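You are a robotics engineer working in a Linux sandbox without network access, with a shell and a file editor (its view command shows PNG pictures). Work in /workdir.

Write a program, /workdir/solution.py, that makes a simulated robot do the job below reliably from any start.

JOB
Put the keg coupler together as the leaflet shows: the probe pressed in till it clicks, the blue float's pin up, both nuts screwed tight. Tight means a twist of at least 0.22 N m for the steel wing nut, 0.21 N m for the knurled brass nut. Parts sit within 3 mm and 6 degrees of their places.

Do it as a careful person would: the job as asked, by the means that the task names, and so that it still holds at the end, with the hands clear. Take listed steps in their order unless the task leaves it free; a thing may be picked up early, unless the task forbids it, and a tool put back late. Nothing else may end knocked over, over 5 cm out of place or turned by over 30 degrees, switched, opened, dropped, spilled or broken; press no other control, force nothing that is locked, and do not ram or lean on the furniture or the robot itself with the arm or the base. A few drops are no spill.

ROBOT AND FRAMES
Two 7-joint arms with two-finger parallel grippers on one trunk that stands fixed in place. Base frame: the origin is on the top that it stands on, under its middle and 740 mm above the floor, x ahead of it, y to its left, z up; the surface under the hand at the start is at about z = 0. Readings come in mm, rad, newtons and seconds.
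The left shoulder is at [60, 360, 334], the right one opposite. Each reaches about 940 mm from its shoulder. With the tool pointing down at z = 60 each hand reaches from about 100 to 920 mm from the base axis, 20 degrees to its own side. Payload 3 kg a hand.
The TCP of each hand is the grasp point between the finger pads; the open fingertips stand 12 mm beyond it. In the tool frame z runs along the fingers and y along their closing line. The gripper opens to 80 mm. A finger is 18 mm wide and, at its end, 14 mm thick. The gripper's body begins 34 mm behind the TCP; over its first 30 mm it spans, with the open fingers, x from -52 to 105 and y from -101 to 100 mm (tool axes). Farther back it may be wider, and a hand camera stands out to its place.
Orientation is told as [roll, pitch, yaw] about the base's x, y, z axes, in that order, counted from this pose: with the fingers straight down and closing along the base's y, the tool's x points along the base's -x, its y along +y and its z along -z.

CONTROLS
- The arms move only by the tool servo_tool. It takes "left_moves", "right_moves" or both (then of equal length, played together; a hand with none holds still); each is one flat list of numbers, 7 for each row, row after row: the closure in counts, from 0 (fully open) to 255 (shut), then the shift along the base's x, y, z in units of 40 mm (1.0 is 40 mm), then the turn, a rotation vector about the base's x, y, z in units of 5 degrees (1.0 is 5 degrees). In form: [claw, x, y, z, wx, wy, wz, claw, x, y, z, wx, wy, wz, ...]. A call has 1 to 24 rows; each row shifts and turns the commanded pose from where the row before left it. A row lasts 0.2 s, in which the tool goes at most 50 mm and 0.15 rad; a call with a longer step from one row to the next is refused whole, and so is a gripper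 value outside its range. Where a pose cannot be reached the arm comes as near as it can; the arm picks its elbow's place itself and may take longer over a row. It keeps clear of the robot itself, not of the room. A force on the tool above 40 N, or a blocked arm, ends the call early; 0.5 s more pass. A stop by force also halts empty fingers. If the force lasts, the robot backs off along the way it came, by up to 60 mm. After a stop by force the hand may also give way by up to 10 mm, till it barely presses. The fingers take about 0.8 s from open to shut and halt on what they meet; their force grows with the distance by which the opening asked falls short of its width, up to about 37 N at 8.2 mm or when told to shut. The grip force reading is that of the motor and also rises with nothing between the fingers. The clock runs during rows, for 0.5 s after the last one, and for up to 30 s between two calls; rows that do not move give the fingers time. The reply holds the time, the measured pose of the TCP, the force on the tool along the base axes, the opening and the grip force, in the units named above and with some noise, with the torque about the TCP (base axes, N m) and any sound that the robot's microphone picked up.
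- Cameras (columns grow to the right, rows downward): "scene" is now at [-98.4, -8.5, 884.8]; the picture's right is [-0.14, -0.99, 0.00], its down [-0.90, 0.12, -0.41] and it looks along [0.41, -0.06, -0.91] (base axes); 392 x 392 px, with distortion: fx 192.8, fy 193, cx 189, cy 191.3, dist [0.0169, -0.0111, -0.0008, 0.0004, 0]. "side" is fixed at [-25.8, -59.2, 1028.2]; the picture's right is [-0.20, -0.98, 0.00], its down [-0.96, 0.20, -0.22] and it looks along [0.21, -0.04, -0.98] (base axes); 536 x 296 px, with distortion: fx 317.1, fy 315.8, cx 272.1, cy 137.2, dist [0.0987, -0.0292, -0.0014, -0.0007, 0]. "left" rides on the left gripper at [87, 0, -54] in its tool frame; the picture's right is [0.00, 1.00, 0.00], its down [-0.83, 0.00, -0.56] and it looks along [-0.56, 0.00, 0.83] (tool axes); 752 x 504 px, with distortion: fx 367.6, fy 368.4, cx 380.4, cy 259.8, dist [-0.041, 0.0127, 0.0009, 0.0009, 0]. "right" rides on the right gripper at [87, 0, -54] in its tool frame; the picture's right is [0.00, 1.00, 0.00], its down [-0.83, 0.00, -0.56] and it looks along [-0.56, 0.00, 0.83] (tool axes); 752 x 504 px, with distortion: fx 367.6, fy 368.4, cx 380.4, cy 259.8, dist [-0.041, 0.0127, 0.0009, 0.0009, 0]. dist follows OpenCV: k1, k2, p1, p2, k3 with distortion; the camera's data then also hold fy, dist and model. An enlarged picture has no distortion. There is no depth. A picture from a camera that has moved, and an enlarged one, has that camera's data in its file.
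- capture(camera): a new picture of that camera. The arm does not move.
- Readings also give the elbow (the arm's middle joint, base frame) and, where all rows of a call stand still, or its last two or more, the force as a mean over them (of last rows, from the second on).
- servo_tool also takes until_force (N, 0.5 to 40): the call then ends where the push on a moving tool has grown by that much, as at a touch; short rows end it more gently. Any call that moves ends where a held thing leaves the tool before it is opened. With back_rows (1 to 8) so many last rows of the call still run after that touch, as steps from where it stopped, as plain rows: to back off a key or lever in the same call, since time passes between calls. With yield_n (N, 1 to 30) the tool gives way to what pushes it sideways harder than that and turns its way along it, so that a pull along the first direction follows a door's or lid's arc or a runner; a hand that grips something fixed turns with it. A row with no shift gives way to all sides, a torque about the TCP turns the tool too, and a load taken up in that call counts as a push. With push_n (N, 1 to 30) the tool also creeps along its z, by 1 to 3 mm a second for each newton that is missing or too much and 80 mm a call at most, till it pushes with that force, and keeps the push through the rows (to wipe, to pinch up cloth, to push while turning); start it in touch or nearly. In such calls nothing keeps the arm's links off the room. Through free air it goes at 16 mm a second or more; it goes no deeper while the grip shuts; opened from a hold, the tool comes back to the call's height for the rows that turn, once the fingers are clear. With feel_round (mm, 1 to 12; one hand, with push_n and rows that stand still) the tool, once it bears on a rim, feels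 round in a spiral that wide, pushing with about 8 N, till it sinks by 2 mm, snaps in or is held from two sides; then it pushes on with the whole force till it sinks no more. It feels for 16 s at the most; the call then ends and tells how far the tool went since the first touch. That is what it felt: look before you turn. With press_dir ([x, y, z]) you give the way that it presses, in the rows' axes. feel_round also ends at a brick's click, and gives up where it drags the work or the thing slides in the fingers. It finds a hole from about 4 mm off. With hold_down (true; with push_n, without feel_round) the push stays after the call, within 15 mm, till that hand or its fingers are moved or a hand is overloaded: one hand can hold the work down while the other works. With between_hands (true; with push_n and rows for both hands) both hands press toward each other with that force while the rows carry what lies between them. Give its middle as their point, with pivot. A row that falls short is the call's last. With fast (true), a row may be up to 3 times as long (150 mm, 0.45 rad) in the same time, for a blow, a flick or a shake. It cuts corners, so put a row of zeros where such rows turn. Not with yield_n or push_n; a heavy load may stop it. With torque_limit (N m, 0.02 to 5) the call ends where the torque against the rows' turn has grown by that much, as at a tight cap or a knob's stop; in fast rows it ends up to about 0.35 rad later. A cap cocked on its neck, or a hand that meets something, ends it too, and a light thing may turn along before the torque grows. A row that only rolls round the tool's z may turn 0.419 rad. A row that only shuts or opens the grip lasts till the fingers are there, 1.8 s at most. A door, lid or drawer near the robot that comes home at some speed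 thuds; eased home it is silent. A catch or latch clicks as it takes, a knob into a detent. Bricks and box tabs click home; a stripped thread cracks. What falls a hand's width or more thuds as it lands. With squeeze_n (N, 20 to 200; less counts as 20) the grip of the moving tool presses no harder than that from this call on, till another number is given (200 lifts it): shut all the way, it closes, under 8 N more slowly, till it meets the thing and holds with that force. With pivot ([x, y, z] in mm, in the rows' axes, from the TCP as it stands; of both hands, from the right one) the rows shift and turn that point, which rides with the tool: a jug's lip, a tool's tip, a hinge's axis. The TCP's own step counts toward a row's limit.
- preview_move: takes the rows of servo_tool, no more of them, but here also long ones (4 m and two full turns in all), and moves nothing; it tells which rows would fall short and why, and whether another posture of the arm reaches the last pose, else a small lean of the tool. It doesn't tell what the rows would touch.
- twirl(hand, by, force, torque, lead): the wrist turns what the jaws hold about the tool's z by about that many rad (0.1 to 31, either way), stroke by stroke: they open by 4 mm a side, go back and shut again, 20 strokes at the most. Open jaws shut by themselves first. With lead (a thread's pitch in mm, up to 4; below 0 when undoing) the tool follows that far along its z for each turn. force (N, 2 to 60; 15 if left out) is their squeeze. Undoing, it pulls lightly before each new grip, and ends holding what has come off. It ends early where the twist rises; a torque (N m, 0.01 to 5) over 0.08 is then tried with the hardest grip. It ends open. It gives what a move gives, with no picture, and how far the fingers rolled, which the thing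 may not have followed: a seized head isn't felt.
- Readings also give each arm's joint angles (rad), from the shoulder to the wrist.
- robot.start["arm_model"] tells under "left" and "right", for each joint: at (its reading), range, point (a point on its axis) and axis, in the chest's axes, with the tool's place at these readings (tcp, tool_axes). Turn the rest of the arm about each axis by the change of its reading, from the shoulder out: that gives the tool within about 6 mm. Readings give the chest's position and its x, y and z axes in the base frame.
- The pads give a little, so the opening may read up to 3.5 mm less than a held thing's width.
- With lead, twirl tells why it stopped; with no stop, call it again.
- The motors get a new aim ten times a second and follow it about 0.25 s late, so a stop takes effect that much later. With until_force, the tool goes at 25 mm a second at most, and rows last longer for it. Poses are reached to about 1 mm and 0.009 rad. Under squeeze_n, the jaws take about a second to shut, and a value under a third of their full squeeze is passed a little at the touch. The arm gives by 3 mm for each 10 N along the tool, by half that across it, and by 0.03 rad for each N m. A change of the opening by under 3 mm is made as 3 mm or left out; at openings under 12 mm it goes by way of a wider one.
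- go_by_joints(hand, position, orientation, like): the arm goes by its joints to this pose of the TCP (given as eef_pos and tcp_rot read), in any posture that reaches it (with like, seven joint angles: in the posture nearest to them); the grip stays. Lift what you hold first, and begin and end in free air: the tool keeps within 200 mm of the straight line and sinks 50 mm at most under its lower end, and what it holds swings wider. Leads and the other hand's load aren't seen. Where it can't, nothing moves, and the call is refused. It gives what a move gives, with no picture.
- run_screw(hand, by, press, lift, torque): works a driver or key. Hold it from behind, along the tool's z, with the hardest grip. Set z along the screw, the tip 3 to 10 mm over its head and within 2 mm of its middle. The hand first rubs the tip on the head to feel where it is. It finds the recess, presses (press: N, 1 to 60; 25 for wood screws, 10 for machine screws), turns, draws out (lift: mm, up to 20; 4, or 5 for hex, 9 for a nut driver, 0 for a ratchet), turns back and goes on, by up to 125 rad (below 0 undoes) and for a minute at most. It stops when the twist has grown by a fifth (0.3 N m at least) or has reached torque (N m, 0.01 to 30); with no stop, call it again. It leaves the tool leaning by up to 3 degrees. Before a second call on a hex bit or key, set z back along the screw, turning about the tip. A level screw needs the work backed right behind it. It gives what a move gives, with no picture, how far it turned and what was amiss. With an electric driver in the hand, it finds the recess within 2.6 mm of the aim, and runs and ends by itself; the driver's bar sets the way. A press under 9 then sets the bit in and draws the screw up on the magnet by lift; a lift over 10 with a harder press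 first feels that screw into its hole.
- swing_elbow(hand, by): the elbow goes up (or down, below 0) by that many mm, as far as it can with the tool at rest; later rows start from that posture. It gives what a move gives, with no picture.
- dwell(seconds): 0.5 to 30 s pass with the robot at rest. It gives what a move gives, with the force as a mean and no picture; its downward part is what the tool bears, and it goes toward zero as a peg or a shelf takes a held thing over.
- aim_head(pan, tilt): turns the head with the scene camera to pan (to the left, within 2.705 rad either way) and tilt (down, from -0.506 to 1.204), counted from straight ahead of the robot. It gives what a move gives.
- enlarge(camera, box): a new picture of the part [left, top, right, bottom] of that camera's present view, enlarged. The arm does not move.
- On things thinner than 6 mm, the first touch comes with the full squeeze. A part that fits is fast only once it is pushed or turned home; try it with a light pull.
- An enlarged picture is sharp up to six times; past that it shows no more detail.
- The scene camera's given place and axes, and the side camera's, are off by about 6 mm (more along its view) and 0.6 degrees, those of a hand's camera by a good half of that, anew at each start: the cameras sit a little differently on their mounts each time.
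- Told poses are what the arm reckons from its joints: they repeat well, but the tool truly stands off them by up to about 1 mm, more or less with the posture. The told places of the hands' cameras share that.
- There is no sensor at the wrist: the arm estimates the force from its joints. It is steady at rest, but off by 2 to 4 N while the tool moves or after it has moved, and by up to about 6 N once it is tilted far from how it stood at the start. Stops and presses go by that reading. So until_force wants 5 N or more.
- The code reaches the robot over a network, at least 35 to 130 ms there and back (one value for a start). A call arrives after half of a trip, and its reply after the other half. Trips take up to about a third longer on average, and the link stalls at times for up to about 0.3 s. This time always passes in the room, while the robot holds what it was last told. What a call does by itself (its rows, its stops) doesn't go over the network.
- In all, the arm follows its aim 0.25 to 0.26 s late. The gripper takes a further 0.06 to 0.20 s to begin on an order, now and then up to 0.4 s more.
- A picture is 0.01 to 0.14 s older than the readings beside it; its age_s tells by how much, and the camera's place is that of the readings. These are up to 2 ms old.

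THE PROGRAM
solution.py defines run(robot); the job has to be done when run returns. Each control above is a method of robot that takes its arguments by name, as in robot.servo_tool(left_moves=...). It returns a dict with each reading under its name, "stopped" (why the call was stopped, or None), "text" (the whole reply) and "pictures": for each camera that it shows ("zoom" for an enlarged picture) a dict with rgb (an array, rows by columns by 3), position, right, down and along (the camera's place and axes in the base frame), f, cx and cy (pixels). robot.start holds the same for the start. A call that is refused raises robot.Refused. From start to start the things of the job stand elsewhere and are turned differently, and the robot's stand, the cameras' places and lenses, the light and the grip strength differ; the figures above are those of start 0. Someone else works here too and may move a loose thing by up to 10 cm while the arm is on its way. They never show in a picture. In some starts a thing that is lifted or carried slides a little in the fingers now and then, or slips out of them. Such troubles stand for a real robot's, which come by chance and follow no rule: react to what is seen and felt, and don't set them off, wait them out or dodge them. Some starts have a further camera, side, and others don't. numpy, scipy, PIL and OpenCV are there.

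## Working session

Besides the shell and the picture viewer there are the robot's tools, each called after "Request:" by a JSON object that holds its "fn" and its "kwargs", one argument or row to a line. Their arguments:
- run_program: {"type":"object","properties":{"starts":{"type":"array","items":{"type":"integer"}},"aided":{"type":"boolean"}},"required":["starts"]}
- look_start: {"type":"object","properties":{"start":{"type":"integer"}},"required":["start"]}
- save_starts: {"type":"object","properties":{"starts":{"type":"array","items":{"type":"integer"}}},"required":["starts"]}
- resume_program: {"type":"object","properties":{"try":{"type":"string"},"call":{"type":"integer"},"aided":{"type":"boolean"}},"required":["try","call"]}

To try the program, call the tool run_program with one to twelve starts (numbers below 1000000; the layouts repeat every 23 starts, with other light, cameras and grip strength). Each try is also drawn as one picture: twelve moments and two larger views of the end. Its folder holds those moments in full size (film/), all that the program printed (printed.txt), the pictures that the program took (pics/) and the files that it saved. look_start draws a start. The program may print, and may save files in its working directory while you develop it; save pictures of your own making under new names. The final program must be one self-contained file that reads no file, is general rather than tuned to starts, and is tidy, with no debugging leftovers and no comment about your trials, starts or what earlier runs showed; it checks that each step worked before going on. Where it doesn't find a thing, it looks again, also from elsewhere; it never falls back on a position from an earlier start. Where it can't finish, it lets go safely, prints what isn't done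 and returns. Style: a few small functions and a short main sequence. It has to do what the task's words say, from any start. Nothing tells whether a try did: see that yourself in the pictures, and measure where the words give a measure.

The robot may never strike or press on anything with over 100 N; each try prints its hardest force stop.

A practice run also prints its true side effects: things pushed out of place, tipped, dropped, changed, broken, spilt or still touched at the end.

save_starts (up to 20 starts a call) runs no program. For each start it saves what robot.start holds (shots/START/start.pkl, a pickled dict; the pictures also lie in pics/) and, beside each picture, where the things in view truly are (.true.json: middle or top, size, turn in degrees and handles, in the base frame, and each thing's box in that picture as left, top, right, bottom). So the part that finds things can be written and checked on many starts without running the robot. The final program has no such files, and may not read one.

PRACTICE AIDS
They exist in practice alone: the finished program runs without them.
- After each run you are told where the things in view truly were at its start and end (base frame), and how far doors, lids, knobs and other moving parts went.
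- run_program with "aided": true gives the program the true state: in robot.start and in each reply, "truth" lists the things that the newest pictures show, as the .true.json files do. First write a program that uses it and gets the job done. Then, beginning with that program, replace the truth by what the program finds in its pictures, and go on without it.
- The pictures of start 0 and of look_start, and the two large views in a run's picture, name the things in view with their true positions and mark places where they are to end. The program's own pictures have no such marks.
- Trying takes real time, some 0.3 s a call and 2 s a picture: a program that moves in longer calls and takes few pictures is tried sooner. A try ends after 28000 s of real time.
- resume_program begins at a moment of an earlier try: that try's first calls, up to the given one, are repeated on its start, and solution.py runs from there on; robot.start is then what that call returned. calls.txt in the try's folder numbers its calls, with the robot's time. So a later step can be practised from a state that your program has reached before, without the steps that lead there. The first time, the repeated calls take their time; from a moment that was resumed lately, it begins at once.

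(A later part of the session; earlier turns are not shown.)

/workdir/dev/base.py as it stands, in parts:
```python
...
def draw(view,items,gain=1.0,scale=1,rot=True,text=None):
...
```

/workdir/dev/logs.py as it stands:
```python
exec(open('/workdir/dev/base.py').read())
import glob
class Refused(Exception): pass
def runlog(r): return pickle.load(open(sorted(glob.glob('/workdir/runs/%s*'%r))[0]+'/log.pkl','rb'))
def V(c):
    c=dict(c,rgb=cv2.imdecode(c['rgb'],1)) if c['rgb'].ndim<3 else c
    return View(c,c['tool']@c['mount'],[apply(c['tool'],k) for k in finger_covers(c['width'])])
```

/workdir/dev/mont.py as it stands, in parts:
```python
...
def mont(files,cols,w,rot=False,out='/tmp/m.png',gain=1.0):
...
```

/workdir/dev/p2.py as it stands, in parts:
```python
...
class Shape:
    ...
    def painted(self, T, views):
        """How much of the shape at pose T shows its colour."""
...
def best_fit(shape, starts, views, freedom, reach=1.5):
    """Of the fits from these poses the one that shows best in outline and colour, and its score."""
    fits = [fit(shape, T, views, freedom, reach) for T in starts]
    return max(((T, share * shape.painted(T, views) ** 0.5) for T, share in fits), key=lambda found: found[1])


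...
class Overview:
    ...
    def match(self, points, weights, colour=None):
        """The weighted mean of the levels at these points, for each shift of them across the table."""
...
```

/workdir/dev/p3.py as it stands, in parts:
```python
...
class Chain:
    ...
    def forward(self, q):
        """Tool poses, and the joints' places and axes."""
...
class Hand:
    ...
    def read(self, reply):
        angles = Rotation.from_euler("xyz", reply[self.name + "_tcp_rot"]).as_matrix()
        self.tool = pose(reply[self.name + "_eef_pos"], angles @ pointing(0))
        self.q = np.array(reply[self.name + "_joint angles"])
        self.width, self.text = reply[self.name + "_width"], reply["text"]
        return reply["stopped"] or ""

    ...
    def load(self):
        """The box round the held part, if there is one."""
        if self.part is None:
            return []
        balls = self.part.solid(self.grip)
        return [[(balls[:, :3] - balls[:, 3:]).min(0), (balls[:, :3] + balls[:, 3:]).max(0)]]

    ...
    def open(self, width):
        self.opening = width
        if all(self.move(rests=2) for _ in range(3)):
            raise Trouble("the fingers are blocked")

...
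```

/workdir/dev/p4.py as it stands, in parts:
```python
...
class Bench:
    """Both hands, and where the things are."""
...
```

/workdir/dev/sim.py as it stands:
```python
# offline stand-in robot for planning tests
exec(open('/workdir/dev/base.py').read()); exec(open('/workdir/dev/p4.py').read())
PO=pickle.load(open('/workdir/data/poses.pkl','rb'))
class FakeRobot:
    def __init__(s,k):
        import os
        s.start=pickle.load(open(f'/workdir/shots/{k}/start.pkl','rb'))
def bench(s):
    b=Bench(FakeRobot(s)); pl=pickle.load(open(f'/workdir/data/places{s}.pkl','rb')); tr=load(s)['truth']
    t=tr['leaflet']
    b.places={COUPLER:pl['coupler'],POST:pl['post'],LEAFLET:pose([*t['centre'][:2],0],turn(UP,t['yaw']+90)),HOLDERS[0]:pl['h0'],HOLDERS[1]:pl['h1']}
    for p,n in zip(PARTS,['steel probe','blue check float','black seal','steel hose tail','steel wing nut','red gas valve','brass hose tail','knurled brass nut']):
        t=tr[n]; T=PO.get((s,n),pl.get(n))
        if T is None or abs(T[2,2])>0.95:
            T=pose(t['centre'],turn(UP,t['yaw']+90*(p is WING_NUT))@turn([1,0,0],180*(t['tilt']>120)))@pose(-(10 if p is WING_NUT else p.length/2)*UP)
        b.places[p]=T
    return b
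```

```bash
cd /workdir/dev; cat > /tmp/c.py <<'EOF'
exec(open('/workdir/dev/logs.py').read())
rows=pickle.load(open('/tmp/all.pkl','rb'))
def S(r):
    T=r['T']; fr=np.diag([3,3,1,0,0,0.1] if abs(T[2,2])>0.95 else [3,3,3,.05,.05,.1])
    return best_fit(eval(r['n']),[T],[V(r['c'])],fr,1)
print(sorted([(round(float(S(r)[1]),2),r['n'],r['run'][-3:],r['i']) for r in rows if not r['good'] and r['who']=='take'])[::-1][:14])
ims=[]
for run,i in (('135',99),('135',100),('137',418),('137',477),('137',120),('136',129)):
    for r in rows:
        if r['run'].endswith(run) and r['i']==i:
            T,s=S(r); v=V(r['c']); ims.append(draw(v,[(eval(r['n']),T)],1.3,text='%s %d %.2f p%.2f'%(run,i,s,eval(r['n']).painted(T,[v]))))
mont(ims,3,600)
EOF
python3 /tmp/c.py; grep -B3 -A3 "not where" ../runs/037_start135/notes.txt | cut -c1-200
```

```text
[(0.27, 'BRASS_NUT', '137', 596), (0.18, 'WING_NUT', 't18', 120), (0.18, 'BRASS_NUT', '137', 298), (0.17, 'BRASS_NUT', '137', 774), (0.14, 'BRASS_NUT', '137', 238), (0.13, 'BRASS_NUT', '137', 656), (0.12, 'BRASS_NUT', '137', 834), (0.1, 'WING_NUT', 't18', 121), (0.08, 'BRASS_NUT', '137', 835), (0.08, 'BRASS_NUT', '137', 299), (0.07, 'BRASS_NUT', 'rt3', 78), (0.07, 'BRASS_NUT', '127', 584), (0.07, 'BRASS_NUT', '127', 342), (0.06, 'BRASS_NUT', '127', 646)]
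[99 c589] plan take L 1.68 [ 233.4 -168.3   18.3][ 0.  0. -1.] w 45.0 t 0.0
[99 c591] POSTURE off 0.19 travel<go<approach
[100 c595] take loc BRASS_NUT [ 232.3 -167.6   -0.7][0. 0. 1.] d[-1.1  0.7  0. ] v1 0.2 p0.22 err[-0.7  0.4 -1. ] tilt0
[100 c595] TROUBLE it is not where it was
[100 c595] RETRY mount BRASS_NUT t 993.1
[105 c611] find_part loc BRASS_NUT [ 233.2 -168.4   -0. ][0. 0. 1.] d[0.5 0.5 0. ] v1 0.73 p0.71 err[ 0.2 -0.4 -0.3] tilt0
[105 c611] find_part loc BRASS_NUT [ 233.2 -168.4   19.5][ 0.  0. -1.] d[0.6 0.5 0. ] v1 0.47 p0.72 err[ 0.2 -0.4 -0.2] tilt0
```

View /tmp/m.png

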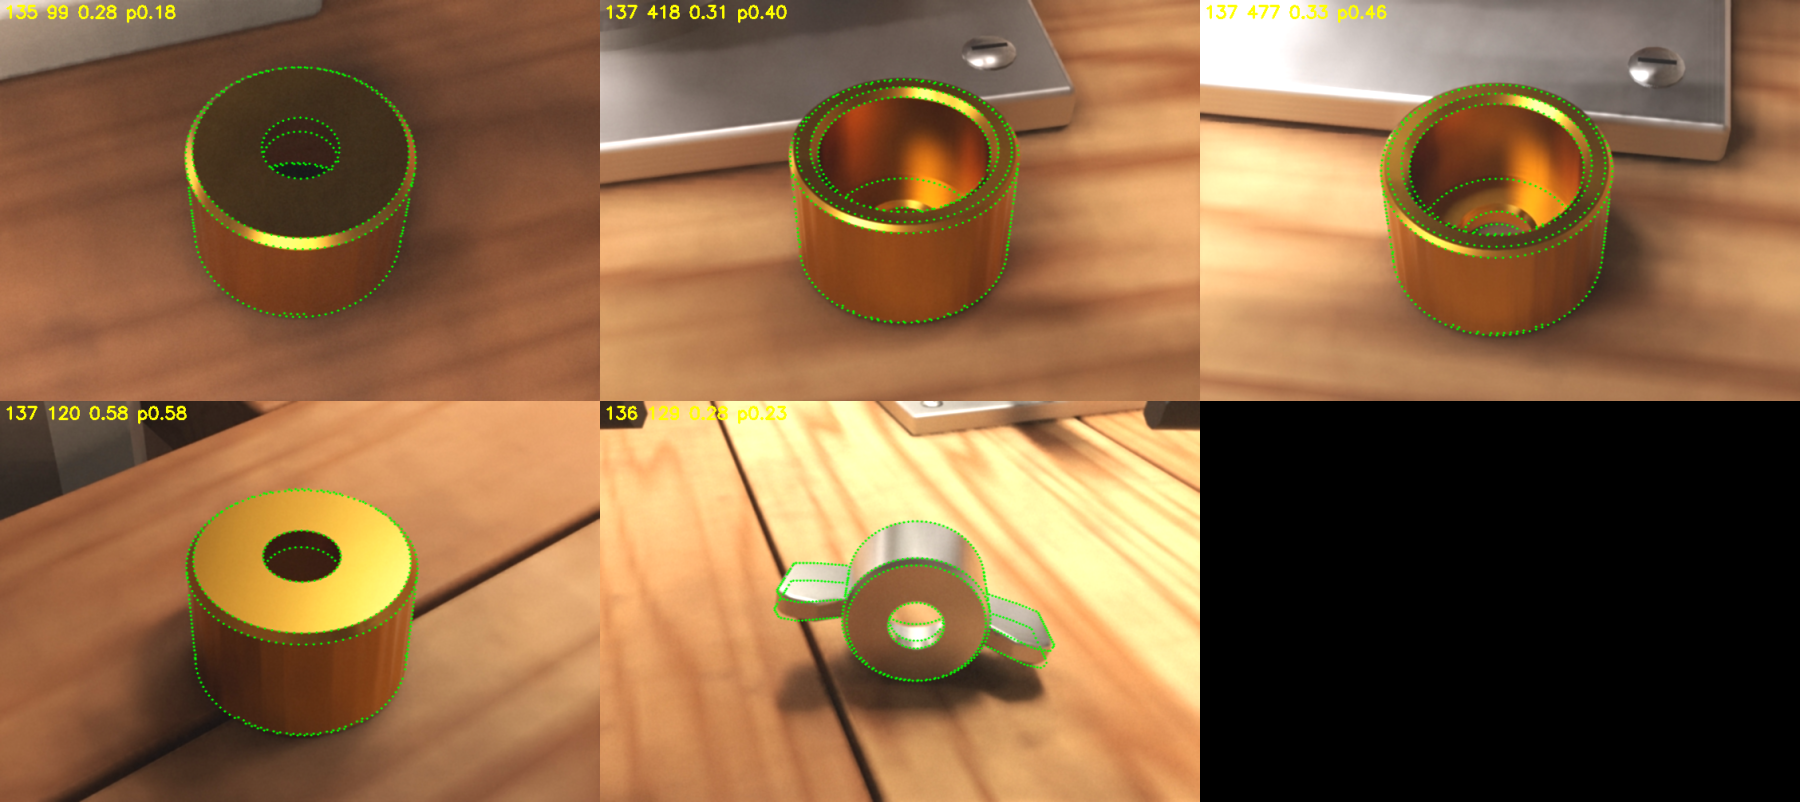

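```bash
cd /workdir/dev; cat > /tmp/c.py <<'EOF'
exec(open('/workdir/dev/sim.py').read())
import glob,re
G=[]
for d in sorted(glob.glob('/workdir/runs/037_start13[0-4]')):
    G+=pickle.load(open(d+'/log.pkl','rb'))['go']
h=Bench(FakeRobot(0)).hands[0]
rows=[]
for q0,like,q1,dt in G:
    X=h.chain.forward(np.linspace(q0,q1,10))[0][:,:3,3]
    rows.append((np.abs(np.array(q1)-q0).max(),np.linalg.norm(np.diff(X,axis=0),axis=1).sum(),dt))
R=np.array(rows)
for a,b in zip([0,.05,.1,.2,.3,.45,.6,.8,1,1.5],[.05,.1,.2,.3,.45,.6,.8,1,1.5,4]):
    m=(R[:,0]>=a)&(R[:,0]<b)
    if m.any(): print(a,b,m.sum(),'mm',np.median(R[m,1]).round(),'dt',np.percentile(R[m,2],[0,10,30]).round(2))
from collections import defaultdict
S=defaultdict(list)
for f in glob.glob('/workdir/runs/03[4-7]_*/notes.txt'):
    L=open(f).read().split('\n')
    for a,b in zip(L,L[1:]):
        m=re.match(r'\[.*?\] (sits fit|check_base fit|find_sockets loc) (\S+) .* v\d (\S+) p',a)
        if m: S[m[1],m[2],'NOT' in b].append(float(m[3]))
        m=re.match(r'\[.*?\] grip (\S+) .* \[([\d., ]+)\]',a)
        if m: S['grip',m[1],False].append(max(eval(m[2]+',')))
for k in sorted(S): print(k,len(S[k]),sorted(S[k],reverse=k[2])[:7])
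EOF
python3 /tmp/c.py
```

```text
0 0.05 15 mm 10.0 dt [0.8 0.8 0.9]
0.05 0.1 6 mm 4.0 dt [0.8  0.85 0.9 ]
0.1 0.2 50 mm 87.0 dt [1.  1.  1.1]
0.2 0.3 42 mm 102.0 dt [1.  1.1 1.2]
0.3 0.45 126 mm 156.0 dt [1.1 1.3 1.4]
0.45 0.6 136 mm 201.0 dt [1.3 1.4 1.5]
0.6 0.8 138 mm 277.0 dt [1.5  1.67 1.8 ]
0.8 1 47 mm 296.0 dt [1.8 1.9 2. ]
1 1.5 27 mm 331.0 dt [2.1  2.26 2.5 ]
1.5 4 8 mm 187.0 dt [2.9  3.04 3.11]
('check_base fit', 'BORE', False) 2 [0.42, 0.43]
('check_base fit', 'BRASS_TAIL.crown', False) 32 [0.34, 0.36, 0.36, 0.37, 0.37, 0.38, 0.38]
('check_base fit', 'PORT', False) 34 [0.21, 0.42, 0.46, 0.48, 0.49, 0.5, 0.52]
('check_base fit', 'PROBE.crown', False) 69 [0.38, 0.4, 0.4, 0.41, 0.42, 0.42, 0.42]
('check_base fit', 'SEAL', False) 33 [0.42, 0.47, 0.48, 0.48, 0.49, 0.49, 0.5]
('check_base fit', 'STEEL_TAIL.crown', False) 33 [0.32, 0.35, 0.36, 0.36, 0.37, 0.37, 0.38]
('check_base fit', 'VALVE.crown', False) 34 [0.41, 0.48, 0.51, 0.57, 0.57, 0.59, 0.6]
('find_sockets loc', 'BORE', False) 36 [0.4, 0.46, 0.46, 0.47, 0.52, 0.52, 0.52]
('find_sockets loc', 'PORT', False) 36 [0.39, 0.4, 0.47, 0.5, 0.51, 0.52, 0.53]
('grip', 'BRASS_NUT', False) 65 [0.29, 0.33, 0.34, 0.37, 0.39, 0.4, 0.41]
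('grip', 'BRASS_TAIL', False) 68 [0.34, 0.35, 0.36, 0.37, 0.39, 0.39, 0.39]
('grip', 'FLOAT', False) 72 [0.24, 0.25, 0.27, 0.29, 0.29, 0.29, 0.3]
('grip', 'PROBE', False) 97 [0.26, 0.3, 0.34, 0.4, 0.42, 0.42, 0.46]
('grip', 'SEAL', False) 81 [0.23, 0.44, 0.46, 0.46, 0.47, 0.47, 0.47]
('grip', 'STEEL_TAIL', False) 70 [0.38, 0.4, 0.4, 0.42, 0.43, 0.43, 0.45]
('grip', 'VALVE', False) 85 [0.01, 0.02, 0.03, 0.03, 0.04, 0.04, 0.05]
('grip', 'WING_NUT', False) 77 [0.26, 0.29, 0.35, 0.35, 0.36, 0.37, 0.38]
('sits fit', 'BRASS_NUT', False) 65 [0.32, 0.38, 0.4, 0.4, 0.41, 0.42, 0.43]
('sits fit', 'BRASS_NUT', True) 14 [0.11, 0.09, 0.09, 0.09, 0.09, 0.09, 0.09]
('sits fit', 'BRASS_TAIL.crown', False) 34 [0.32, 0.34, 0.34, 0.35, 0.35, 0.36, 0.37]
('sits fit', 'PROBE.crown', False) 72 [0.4, 0.41, 0.41, 0.41, 0.42, 0.44, 0.44]
('sits fit', 'PROBE.crown', True) 2 [0.14, 0.13]
('sits fit', 'SEAL', False) 35 [0.43, 0.45, 0.46, 0.46, 0.47, 0.47, 0.48]
('sits fit', 'SEAL', True) 21 [0.59, 0.55, 0.54, 0.54, 0.52, 0.5, 0.46]
('sits fit', 'STEEL_TAIL.crown', False) 35 [0.3, 0.31, 0.32, 0.33, 0.33, 0.34, 0.35]
('sits fit', 'VALVE.crown', False) 34 [0.48, 0.53, 0.53, 0.54, 0.55, 0.55, 0.56]
('sits fit', 'VALVE.crown', True) 9 [0.02, 0.02, 0.02, 0.01, 0.01, 0.01, 0.01]
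('sits fit', 'WING_NUT', False) 70 [0.34, 0.36, 0.37, 0.4, 0.4, 0.4, 0.41]
('sits fit', 'WING_NUT', True) 3 [0.13, 0.11, 0.1]
```

```bash
cd /workdir/runs; grep -h -B1 "NOT SEATED SEAL" 03[4-7]_*/notes.txt | grep "sits fit" | sed 's/.* v[12] //' | cut -c1-50 | sort -r | tr '\n' ';' | cut -c1-900; echo; for s in 128 133; do grep -v find_part 037_start$s/notes.txt | sed -n '/mount PROBE/,/press PROBE/p' | cut -c1-200; done
```

```text
0.59 p0.90 err[0.8 0.2 1.2] tilt8;0.55 p0.95 err[-0.3  0.3  1.1] tilt7;0.54 p0.94 err[-0.2 -0.6  0.2] tilt7;0.54 p0.94 err[-0.2  0.   0.9] tilt7;0.52 p0.95 err[ 0.  -0.2  0.7] tilt7;0.5 p0.96 err[0.4 0.9 1. ] tilt8;0.46 p0.92 err[-0.2 -0.3  1.1] tilt8;0.2 p0.44 ;0.19 p0.46 ;0.18 p0.47 err[890.   24.6 852.9] tilt90;0.18 p0.44 ;0.18 p0.42 ;0.17 p0.44 ;0.17 p0.40 ;0.17 p0.40 ;0.17 p0.38 ;0.17 p0.38 ;0.16 p0.38 ;0.16 p0.37 ;0.16 p0.36 ;0.16 p0.36 ;

[0 c6] STEP mount PROBE t 8.1
[18 c39] find_sockets loc PORT [ 379.6 -110.6    0.9][0. 0. 1.] d[-0.4  0.3  0.7] v2 0.6 p0.88 
[20 c46] find_sockets loc BORE [379.8 -50.4   1.3][0. 0. 1.] d[-0.4  0.5  1.1] v2 0.58 p0.81 
[20 c46] plan take L 5.17 [182.  -56.9  19.2][ 0.  0. -1.] w 36.0 t 0.0
[22 c54] take loc PROBE [ 195.4 -129.7   10.9][-0.19  0.98  0.07] d[-0.7 -1.4 -0.2] v2 0.58 p0.88 err[-0.6 -0.6  0.6] tilt86
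[23 c61] grip PROBE L [-72.9  -0.2   8.6][ 1.    0.   -0.07] d[-0.1 -0.2 -0.1] bias 0.1 w 21.4 [0.7, 0.7] err[-0.7 -0.6  0.9] tilt86
[23 c61] plan put L 2.63 [377.6 -53.  117.8][ 0.65  0.76 -0.07] w 31.4 t 0
[24 c66] grip PROBE L [-72.9  -0.1   8.5][ 1.    0.   -0.07] d[-0.   0.  -0.1] bias -0.06 w 21.4 [0.65, 0.65] err[-0.9 -0.3 -0. ] tilt0
[24 c110] TROUBLE it does not go in
[24 c110] insert PROBE entry 96.0 depth 41.5 off [0.3 1. ] foot 55.86 calls 44
[24 c110] RETRY mount PROBE t 200.2
[24 c112] plan lay L 4.48 [215.4 129.3  18.8][-0.15  0.03 -0.99] w 35.1 t 0
[24 c114] POSTURE off 0.23 travel<go<approach
[24 c122] plan take R 4.83 [214.5 130.   18.9][ 0.  0. -1.] w 36.0 t 0.0
[26 c132] take loc PROBE [224.6 202.3  10.6][-0.17 -0.98  0.07] d[-2.1  0.6  0.1] v2 0.58 p0.86 err[-0.6  0.   0.6] tilt86
[27 c139] grip PROBE R [-72.7  -0.1   9.1][ 1.   -0.   -0.07] d[0.1 0.  0.2] bias 0.46 w 21.4 [0.68, 0.67] err[-0.   0.5  1.1] tilt86
[27 c139] plan put R 2.62 [376.8 -48.1 117.7][ 0.75 -0.66 -0.07] w 31.4 t 0
[28 c145] grip PROBE R [-72.7   0.    9.3][ 1.   -0.   -0.08] d[-0.   0.  -0.1] bias 0.28 w 21.4 [0.66, 0.66] err[-0.3  0.8 -0.1] tilt1
[28 c153] insert PROBE entry 96.0 depth 41.5 off [-0.1  0.3] foot 41.07 calls 8
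[30 c166] sits fit PROBE.crown [380.3 -50.6  42.1][-0.  0.  1.] d[-0.   0.   0.1] v2 0.57 p0.90 err[ 0.2 -0.5  1.1] tilt0
[30 c166] STEP press PROBE t 300.5
[0 c4] STEP mount PROBE t 4.0
[18 c38] find_sockets loc PORT [ 330.1 -110.5    1.2][0. 0. 1.] d[-1.1  0.8  1.5] v2 0.47 p0.87 
[20 c45] find_sockets loc BORE [330.1 -50.4   1.1][0. 0. 1.] d[-1.   0.9  1.4] v2 0.54 p0.82 
[20 c45] plan take R 8.24 [420.6 116.5  18.3][ 0.32 -0.56 -0.77] w 36.0 t 0.0
[22 c56] take loc PROBE [456.6  51.2  10.5][-0.49  0.87  0.06] d[-0.8 -0.2 -0.7] v2 0.56 p0.81 err[ 0.  -0.3  0.1] tilt86
[23 c63] grip PROBE R [47.6 -0.6 59.4][-0.58  0.01 -0.81] d[ 0.6 -0.8  0.5] bias 5.88 w 21.6 [0.18, 0.63] err[ 0.5 -0.7  6.6] tilt76
[23 c63] plan put R 1.75 [325.9 -49.8 120.5][-0.57  0.1  -0.81] w 31.6 t 0
[23 c65] POSTURE off 0.18 travel<go<approach
[25 c71] check_base fit BORE [329.4 -50.2  -0.1][ 0.01 -0.    1.  ] d[-0.3 -0.  -0.1] v2 0.43 p0.74 
[26 c72] grip PROBE R [49.7  0.  59.6][-0.58  0.   -0.81] d[2.1 0.4 0.3] bias 5.88 w 21.4 [0.22, 0.42] err[ 5.7 -1.   2. ] tilt0
[26 c113] TROUBLE it does not go in
[26 c113] insert PROBE entry 96.0 depth 41.5 off [0.7 1.7] foot 100.07 calls 41
[26 c113] RETRY mount PROBE t 201.1
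[26 c116] plan lay R 3.48 [439.  154.6  78.1][-0.1  -0.58 -0.81] w 35.4 t 0
[26 c124] plan take R 1.83 [440.3 160.5  77.8][ 0.  0. -1.] w 36.0 t 0.0
[28 c132] take loc PROBE [439.4 152.4   0.4][-0.    0.01  1.  ] d[-0.9 -7.8 -1.4] v2 0.38 p0.39 err[ 0.4 -0.4  0.4] tilt0
[28 c132] plan take R 1.24 [439.4 152.8  76.4][ 0.  0. -1.] w 36.0 t 0.0
[30 c139] take loc PROBE [439.6 152.    0.4][-0.    0.01  1.  ] d[ 0.2 -0.3  0. ] v2 0.38 p0.40 err[ 0.6 -0.7  0.4] tilt0
[31 c146] grip PROBE R [-1.1  0.1 76. ][ 0.01 -0.   -1.  ] d[-0.1 -0.3 -0.1] bias -0.72 w 22.1 [0.3, 0.3] err[ 0.5 -0.7  1. ] tilt1
[31 c146] plan put R 1.57 [330.3 -50.2 120.6][ 0.01  0.   -1.  ] w 32.1 t 0
[33 c153] check_base fit BORE [330.  -49.7  -0. ][-0.   -0.01  1.  ] d[ 0.   0.3 -0. ] v2 0.42 p0.87 
[34 c154] grip PROBE R [-0.8  0.1 76.1][ 0. -0. -1.] d[ 0.1 -0.   0.1] bias -0.13 w 22.1 [0.4, 0.4] err[ 0.1 -0.4 -0.2] tilt0
[34 c162] insert PROBE entry 96.0 depth 41.5 off [ 0.5 -0.1] foot 41.59 calls 8
[36 c176] sits fit PROBE.crown [329.7 -50.4  42.2][0. 0. 1.] d[0. 0. 0.] v2 0.45 p0.78 err[-0.2 -0.3  1.2] tilt0
[36 c176] STEP press PROBE t 307.2
```

```bash
cd /workdir/runs; grep -E "^c(6[5-9]|7[0-9]|8[0-4]) " 037_start128/moves.txt | cut -c1-200; echo; grep -v find_part 037_start128/notes.txt | sed -n '/STEP tighten BRASS/,$p' | cut -c1-170 | head -30
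```

```text
c65 137 r1.4 move<approach<put l [378.0, -53.0, 189.3] w21.4 g27.0 F[1.5, 2.9, -4.0] Mz-0.01 
c67 140 r2.8 move<insert<put l [378.0, -53.4, 181.6] w21.4 g27.3 F[2.4, 3.1, -2.3] Mz0.11 
c68 141 r1.9 move<insert<put l [377.8, -52.3, 175.0] w21.4 g27.3 F[2.6, 3.3, -4.9] Mz-0.06 
c69 142 r1.4 move<insert<put l [377.3, -53.5, 171.4] w21.4 g26.8 F[2.3, 3.6, -2.1] Mz0.0 
c70 144 r2.2 move<insert<put l [377.9, -53.3, 168.5] w21.1 g26.8 F[1.9, 3.0, -2.1] Mz-0.11 stopped in row 7 (left hand): the force on the tool changed by as much as was asked; the commanded pose now l
c71 145 r1.0 move<insert<put l [377.8, -53.4, 170.3] w21.1 g27.3 F[2.3, 2.8, -3.5] Mz-0.1 
c72 146 r1.3 move<insert<put l [378.2, -52.2, 171.2] w21.1 g28.3 F[1.9, 2.4, -3.9] Mz-0.07 
c73 148 r2.7 move<insert<put l [378.3, -52.4, 168.3] w21.1 g27.2 F[2.4, 4.4, -3.2] Mz-0.02 stopped in row 7 (left hand): the force on the tool changed by as much as was asked; the commanded pose now l
c74 148 r1.2 move<insert<put l [377.7, -52.3, 170.5] w21.1 g26.8 F[2.4, 3.6, -4.5] Mz-0.09 
c75 150 r1.7 move<insert<put l [377.3, -54.1, 171.2] w21.1 g27.2 F[1.6, 4.1, -3.5] Mz-0.11 
c76 151 r2.1 move<insert<put l [377.6, -53.9, 168.5] w21.1 g26.8 F[2.7, 3.8, -0.6] Mz0.13 stopped in row 6 (left hand): the force on the tool changed by as much as was asked; the commanded pose now li
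c77 152 r1.4 move<insert<put l [377.5, -53.8, 170.6] w21.1 g27.0 F[2.2, 2.9, -3.5] Mz0.03 
c78 154 r1.2 move<insert<put l [376.6, -52.8, 171.4] w21.1 g27.0 F[3.1, 2.5, -3.8] Mz0.14 
c79 156 r2.2 move<insert<put l [377.5, -51.5, 168.5] w21.1 g27.2 F[1.7, 2.7, -2.9] Mz0.05 stopped in row 7 (left hand): the force on the tool changed by as much as was asked; the commanded pose now li
c80 156 r1.1 move<insert<put l [376.4, -52.3, 170.1] w21.1 g26.8 F[3.3, 4.7, -3.8] Mz-0.07 
c81 158 r1.5 move<insert<put l [378.2, -53.2, 171.3] w21.1 g26.8 F[3.8, 3.2, -4.4] Mz0.05 
c82 159 r2.3 move<insert<put l [378.8, -54.2, 168.6] w21.1 g26.9 F[1.3, 4.5, -2.2] Mz-0.04 stopped in row 6 (left hand): the force on the tool changed by as much as was asked; the commanded pose now l
c83 160 r1.0 move<insert<put l [378.7, -54.0, 171.3] w21.1 g27.4 F[3.7, 4.4, -5.4] Mz-0.02 
c84 161 r1.3 move<insert<put l [376.4, -53.2, 170.9] w21.1 g26.8 F[3.0, 3.1, -3.7] Mz0.11 

[100 c583] STEP tighten BRASS_NUT t 1015.0
[100 c585] plan tighten L 12.43 [ 379.7 -110.1  105. ][ 0.  0. -1.] w 44 t 60
[100 c631] EVENT wind<tighten<attempt fingers rolled: 0.297 | strokes: 1
[100 c673] EVENT wind<tighten<attempt fingers rolled: 0.297 | strokes: 1
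[100 c715] EVENT wind<tighten<attempt fingers rolled: 0.017 | strokes: 2 | stopped: the twist at the wrist rose to the torque asked for
[100 c757] EVENT wind<tighten<attempt fingers rolled: 0.297 | strokes: 2
[100 c799] EVENT wind<tighten<attempt fingers rolled: 0.297 | strokes: 1
[100 c841] EVENT wind<tighten<attempt fingers rolled: 0.297 | strokes: 2
[100 c883] EVENT wind<tighten<attempt fingers rolled: 0.297 | strokes: 1
[100 c925] EVENT wind<tighten<attempt fingers rolled: 0.297 | strokes: 1
[100 c967] EVENT wind<tighten<attempt fingers rolled: 0.297 | strokes: 1
[100 c968] TROUBLE it does not get tight
[100 c968] RETRY tighten BRASS_NUT t 1640.7
[102 c979] sits fit BRASS_NUT [ 379.6 -110.6   83.1][0. 0. 1.] d[ 0.  -0.  -2.9] v2 0.51 p0.67 err[-0.4 -0.6  0.8] tilt0
[102 c979] plan tighten L 15.31 [ 379.7 -110.1  105. ][ 0.  0. -1.] w 44 t 40
[102 c1043] EVENT wind<tighten<attempt fingers rolled: 0.017 | strokes: 2 | stopped: the twist at the wrist rose to the torque asked for
[102 c1103] EVENT wind<tighten<attempt fingers rolled: 0.017 | strokes: 2 | stopped: the twist at the wrist rose to the torque asked for
[104 c1113] sits fit BRASS_NUT [ 379.9 -110.5   82.7][-0.  0.  1.] d[ 0. -0.  0.] v2 0.56 p0.67 err[-0.1 -0.5  0.5] tilt0
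[104 c1113] STEP finish t 1870.8
[104 c1118] END real 2442.99 cpu 196.37 robot 1878.8 {'servo_tool': [888.0, 1388.0], 'go_by_joints': [115.0, 176.0], 'capture': [8.0, 9.0], 'enlarge': [96.0, 137.0], 'twi
```

```bash
cd /workdir/runs; for s in 134 135; do grep -B4 -A2 -i "force on\|above 40\|by force\|N on the" 037_start$s/moves.txt | cut -c1-260 | head -9; echo; done; cat 037_start134/printed.txt
```

```text
c77 162 r1.2 move<insert<put r [327.3, -47.1, 157.8] w26.7 g44.1 F[-1.4, 1.1, 0.2] Mz-0.01 
c78 164 r3.1 move<insert<put r [327.1, -47.5, 146.6] w26.7 g44.1 F[0.3, 4.2, 1.6] Mz0.04 
c79 167 r2.8 move<insert<put r [327.2, -47.7, 134.4] w26.7 g43.8 F[-0.3, 4.0, -0.6] Mz0.06 
c80 170 r3.2 move<insert<put r [327.5, -47.5, 122.3] w26.7 g43.5 F[0.7, 3.0, 0.6] Mz0.14 
c81 173 r3.2 move<insert<put r [327.1, -47.5, 111.9] w26.7 g43.6 F[0.8, 3.7, -2.1] Mz-0.21 stopped in row 11 (right hand): the force on the tool changed by as much as was asked; the commanded pose now lies on the row's line, as far along as the tool got
c82 174 r1.0 move<<genexpr><open r [327.1, -48.3, 112.0] w36.7 g0.1 F[0.1, 2.7, -1.1] Mz-0.19 
c83 176 r1.7 move<withdraw<let_go r [327.1, -47.4, 175.2] w36.7 g0.0 F[-0.4, 1.7, -1.2] Mz-0.27 
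--
c97 198 r1.2 move<<genexpr><open l [330.6, -49.6, 160.2] w0.0 g31.4 F[-0.6, -0.9, 0.8] Mz0.01 

c93 196 r2.7 move<insert<put l [331.8, -51.9, 160.8] w21.8 g29.3 F[-4.4, 0.6, -3.7] Mz-0.18 
c94 199 r5.1 move<insert<put l [331.6, -50.8, 148.5] w21.8 g29.3 F[-3.8, 2.4, -2.5] Mz0.0 
c95 201 r3.0 move<insert<put l [331.5, -51.0, 137.9] w21.8 g29.0 F[-4.5, 2.8, -4.9] Mz-0.12 
c96 204 r3.1 move<insert<put l [331.7, -51.2, 126.3] w21.8 g28.8 F[-4.0, 0.4, -2.3] Mz0.12 
c97 207 r3.9 move<insert<put l [332.0, -51.4, 115.6] w21.8 g28.7 F[-3.1, 0.9, -2.9] Mz-0.11 stopped in row 11 (left hand): the force on the tool changed by as much as was asked; the commanded pose now lies on the row's line, as far along as the tool got
c98 208 r0.9 move<<genexpr><open l [332.1, -50.4, 115.3] w31.8 g0.1 F[-3.5, 1.8, -3.8] Mz-0.09 
c99 210 r1.5 move<withdraw<let_go l [331.0, -51.2, 190.1] w31.8 g0.1 F[-2.7, 2.8, -4.2] Mz0.07 
--
c111 230 r1.1 move<<genexpr><open l [329.9, -49.8, 160.4] w0.0 g22.9 F[-1.8, 1.1, -2.0] Mz-0.01 

Done.
```

```bash
cd /workdir/runs; for s in 134 135; do grep -B3 -A3 "stopped" 037_start$s/moves.txt | grep -B3 -A3 -P "stopped(?!.*asked)" | cut -c1-300 | head -9; grep -h "hardest\|force" 037_start$s/notes.txt | head -3; echo; done;  grep -E "^c(6[6-9][0-9]|7[0-5][0-9]) " 037_start128/moves.txt | grep -v "open" | cut -c1-150 | awk 'NR>20 && NR<62'
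```

```text
c377 647 r1.7 move<insert<put r [330.1, -109.0, 123.0] w16.9 g0.9 F[0.2, 1.3, 1.3] Mz0.2 
c378 648 r1.6 move<insert<put r [330.6, -110.3, 118.2] w16.9 g1.1 F[0.5, 0.8, 2.1] Mz0.23 
c379 650 r3.9 move<insert<put r [329.9, -109.8, 110.5] w16.9 g0.7 F[0.7, 2.3, 1.6] Mz0.25 
c380 652 r3.0 move<insert<put r [329.9, -109.6, 102.4] w17.9 g11.2 F[1.2, 0.9, 1.3] Mz0.07 stopped in row 8 (right hand): the force on the tool passed its limit at 40 N (the readings are from after the stop); the commanded pose is now the measured one
c381 653 r1.0 move<<genexpr><open r [329.9, -109.6, 102.3] w26.9 g0.0 F[1.1, 0.9, 1.5] Mz0.09 
c382 655 r1.4 move<withdraw<let_go r [329.8, -109.8, 156.8] w26.9 g0.1 F[1.2, 0.6, -1.2] Mz0.0 
c383 657 r1.5 travel<go<park r [414.7, -213.3, 386.4] w26.9 g0.0 F[0.6, -0.1, 1.5] Mz0.05 
[68 c380] EVENT move<insert<put stopped in row 8 (right hand): the force on the tool passed its limit at 40 N (the readings are from after the stop); the commanded pose is now the measured one

c452 769 r2.2 move<insert<put l [334.5, -116.2, 103.5] w18.4 g9.8 F[-4.2, 2.5, -1.9] Mz-0.05 stopped in row 5 (left hand): the force on the tool changed by as much as was asked; the commanded pose now lies on the row's line, as far along as the tool got
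c453 770 r1.1 move<insert<put l [335.1, -116.3, 106.3] w18.4 g9.5 F[-3.4, 2.1, -3.7] Mz-0.12 
c454 771 r1.2 move<insert<put l [332.5, -115.0, 106.1] w18.4 g9.8 F[-0.5, 1.3, -0.4] Mz-0.12 
c455 773 r2.4 move<insert<put l [332.7, -115.7, 103.6] w18.4 g9.3 F[-2.7, 1.6, -3.6] Mz-0.12 stopped in row 5 (left hand): the force on the tool passed its limit at 40 N (the readings are from after the stop); the commanded pose is now the measured one
c456 773 r1.0 move<insert<put l [332.6, -115.7, 105.6] w18.4 g9.5 F[-2.6, 1.0, -4.8] Mz-0.1 
c457 774 r1.2 move<insert<put l [334.9, -117.1, 106.7] w18.4 g9.4 F[-4.5, 3.0, -1.7] Mz0.02 
c458 776 r2.4 move<insert<put l [335.6, -118.2, 103.7] w18.4 g9.2 F[-2.8, 1.2, -2.5] Mz0.12 stopped in row 6 (left hand): the force on the tool changed by as much as was asked; the commanded pose now lies on the row's line, as far along as the tool got
[76 c455] EVENT move<insert<put stopped in row 5 (left hand): the force on the tool passed its limit at 40 N (the readings are from after the stop); the commanded pose is now the measured one

c691 1181 r4.5 move<screw<wind l [379.9, -109.9, 104.7] w29.7 g27.0 F[0.4, -2.7, 1.3] Mz-0.11 
c693 1184 r1.2 move<screw<grip l [379.9, -109.3, 105.3] w43.6 g0.1 F[-1.3, 0.4, -0.7] Mz-0.19 
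c694 1185 r1.0 move<grip<wind l [379.8, -110.2, 105.3] w43.6 g0.0 F[-1.0, 0.4, -0.1] Mz-0.16 
c695 1186 r0.8 move<screw<grip l [379.8, -110.2, 105.3] w43.6 g0.1 F[-1.0, 0.4, -0.1] Mz-0.17 
c697 1190 r5.8 move<screw<wind l [379.8, -110.3, 105.1] w29.7 g27.2 F[0.2, 0.8, 0.2] Mz-0.16 
c699 1192 r1.0 move<screw<grip l [379.6, -110.9, 105.3] w43.6 g0.1 F[1.2, 0.7, -0.8] Mz-0.22 
c700 1194 r0.6 move<grip<wind l [379.8, -110.1, 105.1] w43.6 g0.2 F[-0.1, 0.8, -0.1] Mz-0.23 
c701 1194 r0.6 move<screw<grip l [379.8, -110.1, 105.1] w43.6 g0.0 F[-0.1, 0.8, -0.2] Mz-0.23 
c703 1198 r4.3 move<screw<wind l [379.8, -110.4, 104.7] w29.7 g26.7 F[0.1, -4.0, 1.4] Mz-0.08 
c705 1201 r0.9 move<screw<grip l [379.5, -109.8, 105.3] w43.6 g0.1 F[-0.8, -0.1, -0.4] Mz-0.23 
c706 1202 r0.7 move<grip<wind l [380.0, -110.0, 104.9] w43.6 g0.1 F[-1.3, 1.6, 0.9] Mz-0.19 
c707 1203 r0.6 move<screw<grip l [379.9, -109.9, 104.9] w43.6 g0.0 F[-1.4, 1.6, 0.9] Mz-0.18 
c709 1207 r5.2 move<screw<wind l [379.9, -110.1, 104.5] w30.4 g26.7 F[0.3, 0.7, -0.5] Mz-0.05 
c711 1210 r0.9 move<screw<grip l [380.1, -109.6, 105.4] w44.2 g0.0 F[0.5, 0.4, -0.3] Mz-0.08 
c712 1211 r0.7 move<grip<wind l [379.2, -110.6, 105.4] w44.2 g0.2 F[1.9, 0.7, 0.6] Mz-0.1 
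c713 1212 r0.6 move<screw<grip l [379.1, -110.6, 105.3] w44.2 g0.1 F[1.8, 0.7, 0.6] Mz-0.1 
c715 1226 r16.2 wind<tighten<attempt l [379.8, -110.6, 105.2] w46.9 g0.0 F[0.1, 0.9, 1.6] Mz-0.15 fingers rolled: 0.017 | strokes: 2 | stopped: the tw
c717 1228 r0.8 move<screw<grip l [379.8, -110.6, 105.0] w43.6 g0.1 F[-0.2, 1.3, -0.5] Mz-0.21 
c718 1229 r0.7 move<grip<wind l [379.8, -110.5, 105.0] w43.6 g0.1 F[-0.2, 1.3, -0.4] Mz-0.21 
c719 1230 r0.6 move<screw<grip l [379.8, -110.5, 105.0] w43.6 g0.0 F[-0.2, 1.3, -0.5] Mz-0.21 
c721 1234 r6.2 move<screw<wind l [379.9, -110.3, 105.2] w30.4 g26.6 F[1.0, -0.2, 1.4] Mz-0.18 
c723 1237 r1.1 move<screw<grip l [379.4, -110.0, 105.9] w44.6 g0.1 F[0.8, 0.3, 0.6] Mz-0.2 
c724 1238 r0.6 move<grip<wind l [379.7, -109.8, 104.6] w44.6 g0.1 F[0.7, 0.0, 0.8] Mz-0.16 
c725 1239 r0.5 move<screw<grip l [379.6, -109.8, 104.6] w44.6 g0.1 F[0.8, -0.1, 0.9] Mz-0.17 
c727 1244 r5.4 move<screw<wind l [379.7, -110.6, 105.1] w30.4 g26.8 F[-1.4, 0.3, 0.9] Mz-0.01 
c729 1246 r0.9 move<screw<grip l [380.2, -110.1, 105.3] w44.6 g0.1 F[-1.3, 0.4, -0.7] Mz-0.19 
c730 1248 r0.7 move<grip<wind l [379.0, -109.7, 105.0] w44.6 g0.0 F[0.0, 0.7, 0.4] Mz-0.15 
c731 1248 r0.8 move<screw<grip l [379.0, -109.8, 105.0] w44.6 g0.0 F[0.0, 0.7, 0.3] Mz-0.14 
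c733 1253 r4.4 move<screw<wind l [379.8, -110.2, 105.1] w30.4 g27.0 F[-1.0, 0.3, 0.4] Mz-0.1 
c735 1255 r1.1 move<screw<grip l [378.9, -110.4, 105.0] w44.6 g0.1 F[-0.2, 1.2, -0.5] Mz-0.22 
c736 1256 r0.6 move<grip<wind l [380.0, -109.6, 105.1] w44.6 g0.0 F[-1.9, -1.3, 0.7] Mz-0.27 
c737 1257 r0.5 move<screw<grip l [380.0, -109.6, 105.1] w44.6 g0.2 F[-1.9, -1.3, 0.7] Mz-0.27 
c739 1262 r5.4 move<screw<wind l [379.7, -109.8, 105.1] w30.4 g26.6 F[0.7, 0.1, 0.4] Mz-0.05 
c741 1265 r1.0 move<screw<grip l [380.4, -109.7, 105.9] w44.6 g0.1 F[-0.4, -0.8, -0.9] Mz-0.23 
c742 1266 r0.6 move<grip<wind l [379.2, -110.3, 104.5] w44.6 g0.1 F[0.1, 0.9, 0.0] Mz-0.16 
c743 1267 r0.7 move<screw<grip l [379.2, -110.3, 104.5] w44.6 g0.0 F[0.0, 1.0, 0.0] Mz-0.16 
c745 1271 r4.8 move<screw<wind l [379.6, -110.4, 104.6] w30.4 g27.2 F[-0.1, -1.0, 0.1] Mz-0.05 
c747 1274 r0.9 move<screw<grip l [379.0, -110.7, 105.2] w44.6 g0.0 F[0.2, -1.0, 1.2] Mz-0.28 
c748 1275 r0.6 move<grip<wind l [380.2, -109.9, 105.0] w44.6 g0.1 F[-1.0, -1.0, 0.7] Mz-0.26 
c749 1276 r0.6 move<screw<grip l [380.2, -109.9, 105.1] w44.6 g0.0 F[-1.0, -1.0, 0.7] Mz-0.26 
c751 1280 r4.0 move<screw<wind l [380.1, -109.5, 104.9] w30.4 g26.8 F[0.0, -0.3, 0.4] Mz-0.04 
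```

```bash
cd /workdir/runs; for p in PROBE FLOAT SEAL STEEL_TAIL WING_NUT VALVE BRASS_TAIL BRASS_NUT; do echo -n "$p: "; grep -h "insert $p" 03[4-7]_*/notes.txt | awk '{printf "%s ", $NF}'; echo; done; for d in 03[467]_*; do g=$(grep "move<screw<wind" $d/moves.txt | tail -1 | grep -o " g[0-9.]*"); echo -n "${d: -3}$g:"; grep "EVENT wind" $d/notes.txt | awk '{printf "%s", (/asked/?"T":".")}'; echo -n " "; done; echo; for d in 03[67]_*; do c=$(grep "insert VALVE" $d/notes.txt | tail -1); n=$(echo $c | grep -o "c[0-9]*\]" | tr -d ']'); echo "${d: -3} $(echo $c | cut -d' ' -f7-) | $(grep "^$n " $d/moves.txt | cut -d' ' -f8-10,15- | cut -c1-100)"; done
```

```text
PROBE: 8 8 8 8 14 8 8 7 8 8 45 8 8 8 8 8 8 8 8 8 8 8 8 8 8 8 44 8 8 8 8 8 41 8 7 8 8 8 41 8 
FLOAT: 4 4 4 4 4 4 4 4 4 4 4 5 4 4 4 4 4 4 4 4 4 4 4 4 4 4 4 4 4 4 4 4 4 4 4 4 
SEAL: 4 4 4 4 4 4 4 4 4 4 4 4 4 4 4 4 4 4 4 4 4 4 4 4 4 4 4 4 4 4 4 4 4 4 
STEEL_TAIL: 4 4 4 4 4 4 4 4 4 4 4 4 4 4 4 4 4 4 4 4 4 4 4 4 4 4 4 4 4 4 4 4 4 4 4 
WING_NUT: 14 8 8 8 8 8 8 8 8 7 7 8 8 13 7 7 8 11 8 8 8 8 8 8 8 8 8 8 8 8 8 14 8 8 8 
VALVE: 5 5 5 5 5 5 34 4 4 5 5 5 5 5 4 5 5 5 5 5 5 5 5 5 5 5 5 5 4 5 5 42 5 5 
BRASS_TAIL: 4 4 4 4 4 4 7 4 4 4 4 4 4 4 4 4 4 4 4 4 4 4 4 4 4 4 4 4 4 4 4 4 4 4 
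BRASS_NUT: 7 7 7 7 7 7 7 7 7 7 7 7 7 7 7 7 7 7 7 25 7 7 7 7 7 7 7 7 7 7 7 7 
rt1 g38.2
 g:..T t11 g43.3
 g:..T t14 g25.8:..TT t15 g42.5
 g:..T t16: t17 g30.2:..TT t18 g40.5
 g:..T t19 g35.8
 g:..T t20 g35.8:..TT t21 g30.7:..TT t22 g34.1:..TT rt3 g43.0
 g:..T 115 g40.5:..TT 116 g30.1:...T..TT 117 g35.3
 g:..T.TT 118 g27.9:..TT 119 g29.4:..TT 120 g38.8
 g:..TT 121 g41.9
 g:..TT 122 g43.2
 g:..TT 123 g39.8
 g:..TT 124 g28.7:..TT 125 g28.6:...TT 126 g36.2
 g: 127 g28.1
 g: 128 g27.1:..T......TT 129 g35.1:..TT 130 g36.3:..TT 131 g42.0
 g:..TT 132 g33.0:..TT 133 g27.1:..TT 134 g44.0
 g:..TT 135 g28.5:..TT 136 g23.1:..TT 137 g38.3
 g: 138: 
115 depth 76.5 off [ 0.6 -0.5] foot 76.9 calls 5 | 103.4] w18.0 g11.6 
116 depth 76.0 off [-0. 0.6] foot 75.66 calls 5 | 101.9] w18.2 g7.1 
117 depth 81.0 off [ 0.1 -0.4] foot 82.23 calls 4 | 104.8] w18.2 g6.6 
118 depth 75.5 off [0.1 0.2] foot 75.68 calls 5 | 102.7] w18.3 g4.4 
119 depth 76.0 off [ 0.2 -0.2] foot 76.36 calls 5 | 102.5] w18.2 g8.6 
120 depth 76.0 off [-0. -0.1] foot 76.42 calls 5 | 102.8] w18.2 g8.0 
121 depth 76.5 off [0.7 0.5] foot 77.24 calls 5 | 103.8] w17.9 g11.2 
122 depth 75.5 off [-0. -0.2] foot 76.3 calls 5 | 103.1] w18.0 g12.4 
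123 depth 77.0 off [0.5 0.3] foot 77.8 calls 5 | 104.6] w18.4 g7.8 
124 depth 75.5 off [-0.2 0.6] foot 75.87 calls 5 | 102.6] w17.9 g6.8 
125 depth 76.5 off [ 0.8 -0.3] foot 77.53 calls 5 | 104.1] w18.1 g5.3 stopped in row 7 (left hand): the force on the tool changed by as much as was aske
126  | 
127 depth 76.5 off [ 0.3 -0.1] foot 77.1 calls 5 | 102.8] w17.8 g5.5 
128 depth 76.0 off [-0.1 -0.1] foot 76.03 calls 5 | 102.1] w18.2 g5.7 
129 depth 75.5 off [0.6 0.3] foot 75.47 calls 5 | 102.3] w18.0 g5.9 
130 depth 76.0 off [0.2 0. ] foot 75.39 calls 5 | 101.9] w16.8 g9.7 
131 depth 75.5 off [ 0.9 -0.2] foot 75.6 calls 5 | 102.6] w18.2 g12.9 
132 depth 80.5 off [-0.5 -0.5] foot 82.08 calls 4 | 104.0] w17.8 g0.1 stopped in row 11 (right hand): the force on the tool changed by as much as was as
133 depth 76.0 off [-0.1 0.3] foot 76.31 calls 5 | 102.7] w18.4 g8.6 
134 depth 75.5 off [-0.1 0.2] foot 75.6 calls 5 | 102.4] w17.9 g11.2 stopped in row 8 (right hand): the force on the tool passed its limit at 40 N (th
135 depth 75.5 off [0.5 0.2] foot 75.78 calls 5 | 102.4] w18.3 g7.4 
136 depth 75.5 off [ 0.1 -0.6] foot 75.61 calls 5 | 102.4] w18.6 g5.1 
137  | 
138  | 
```

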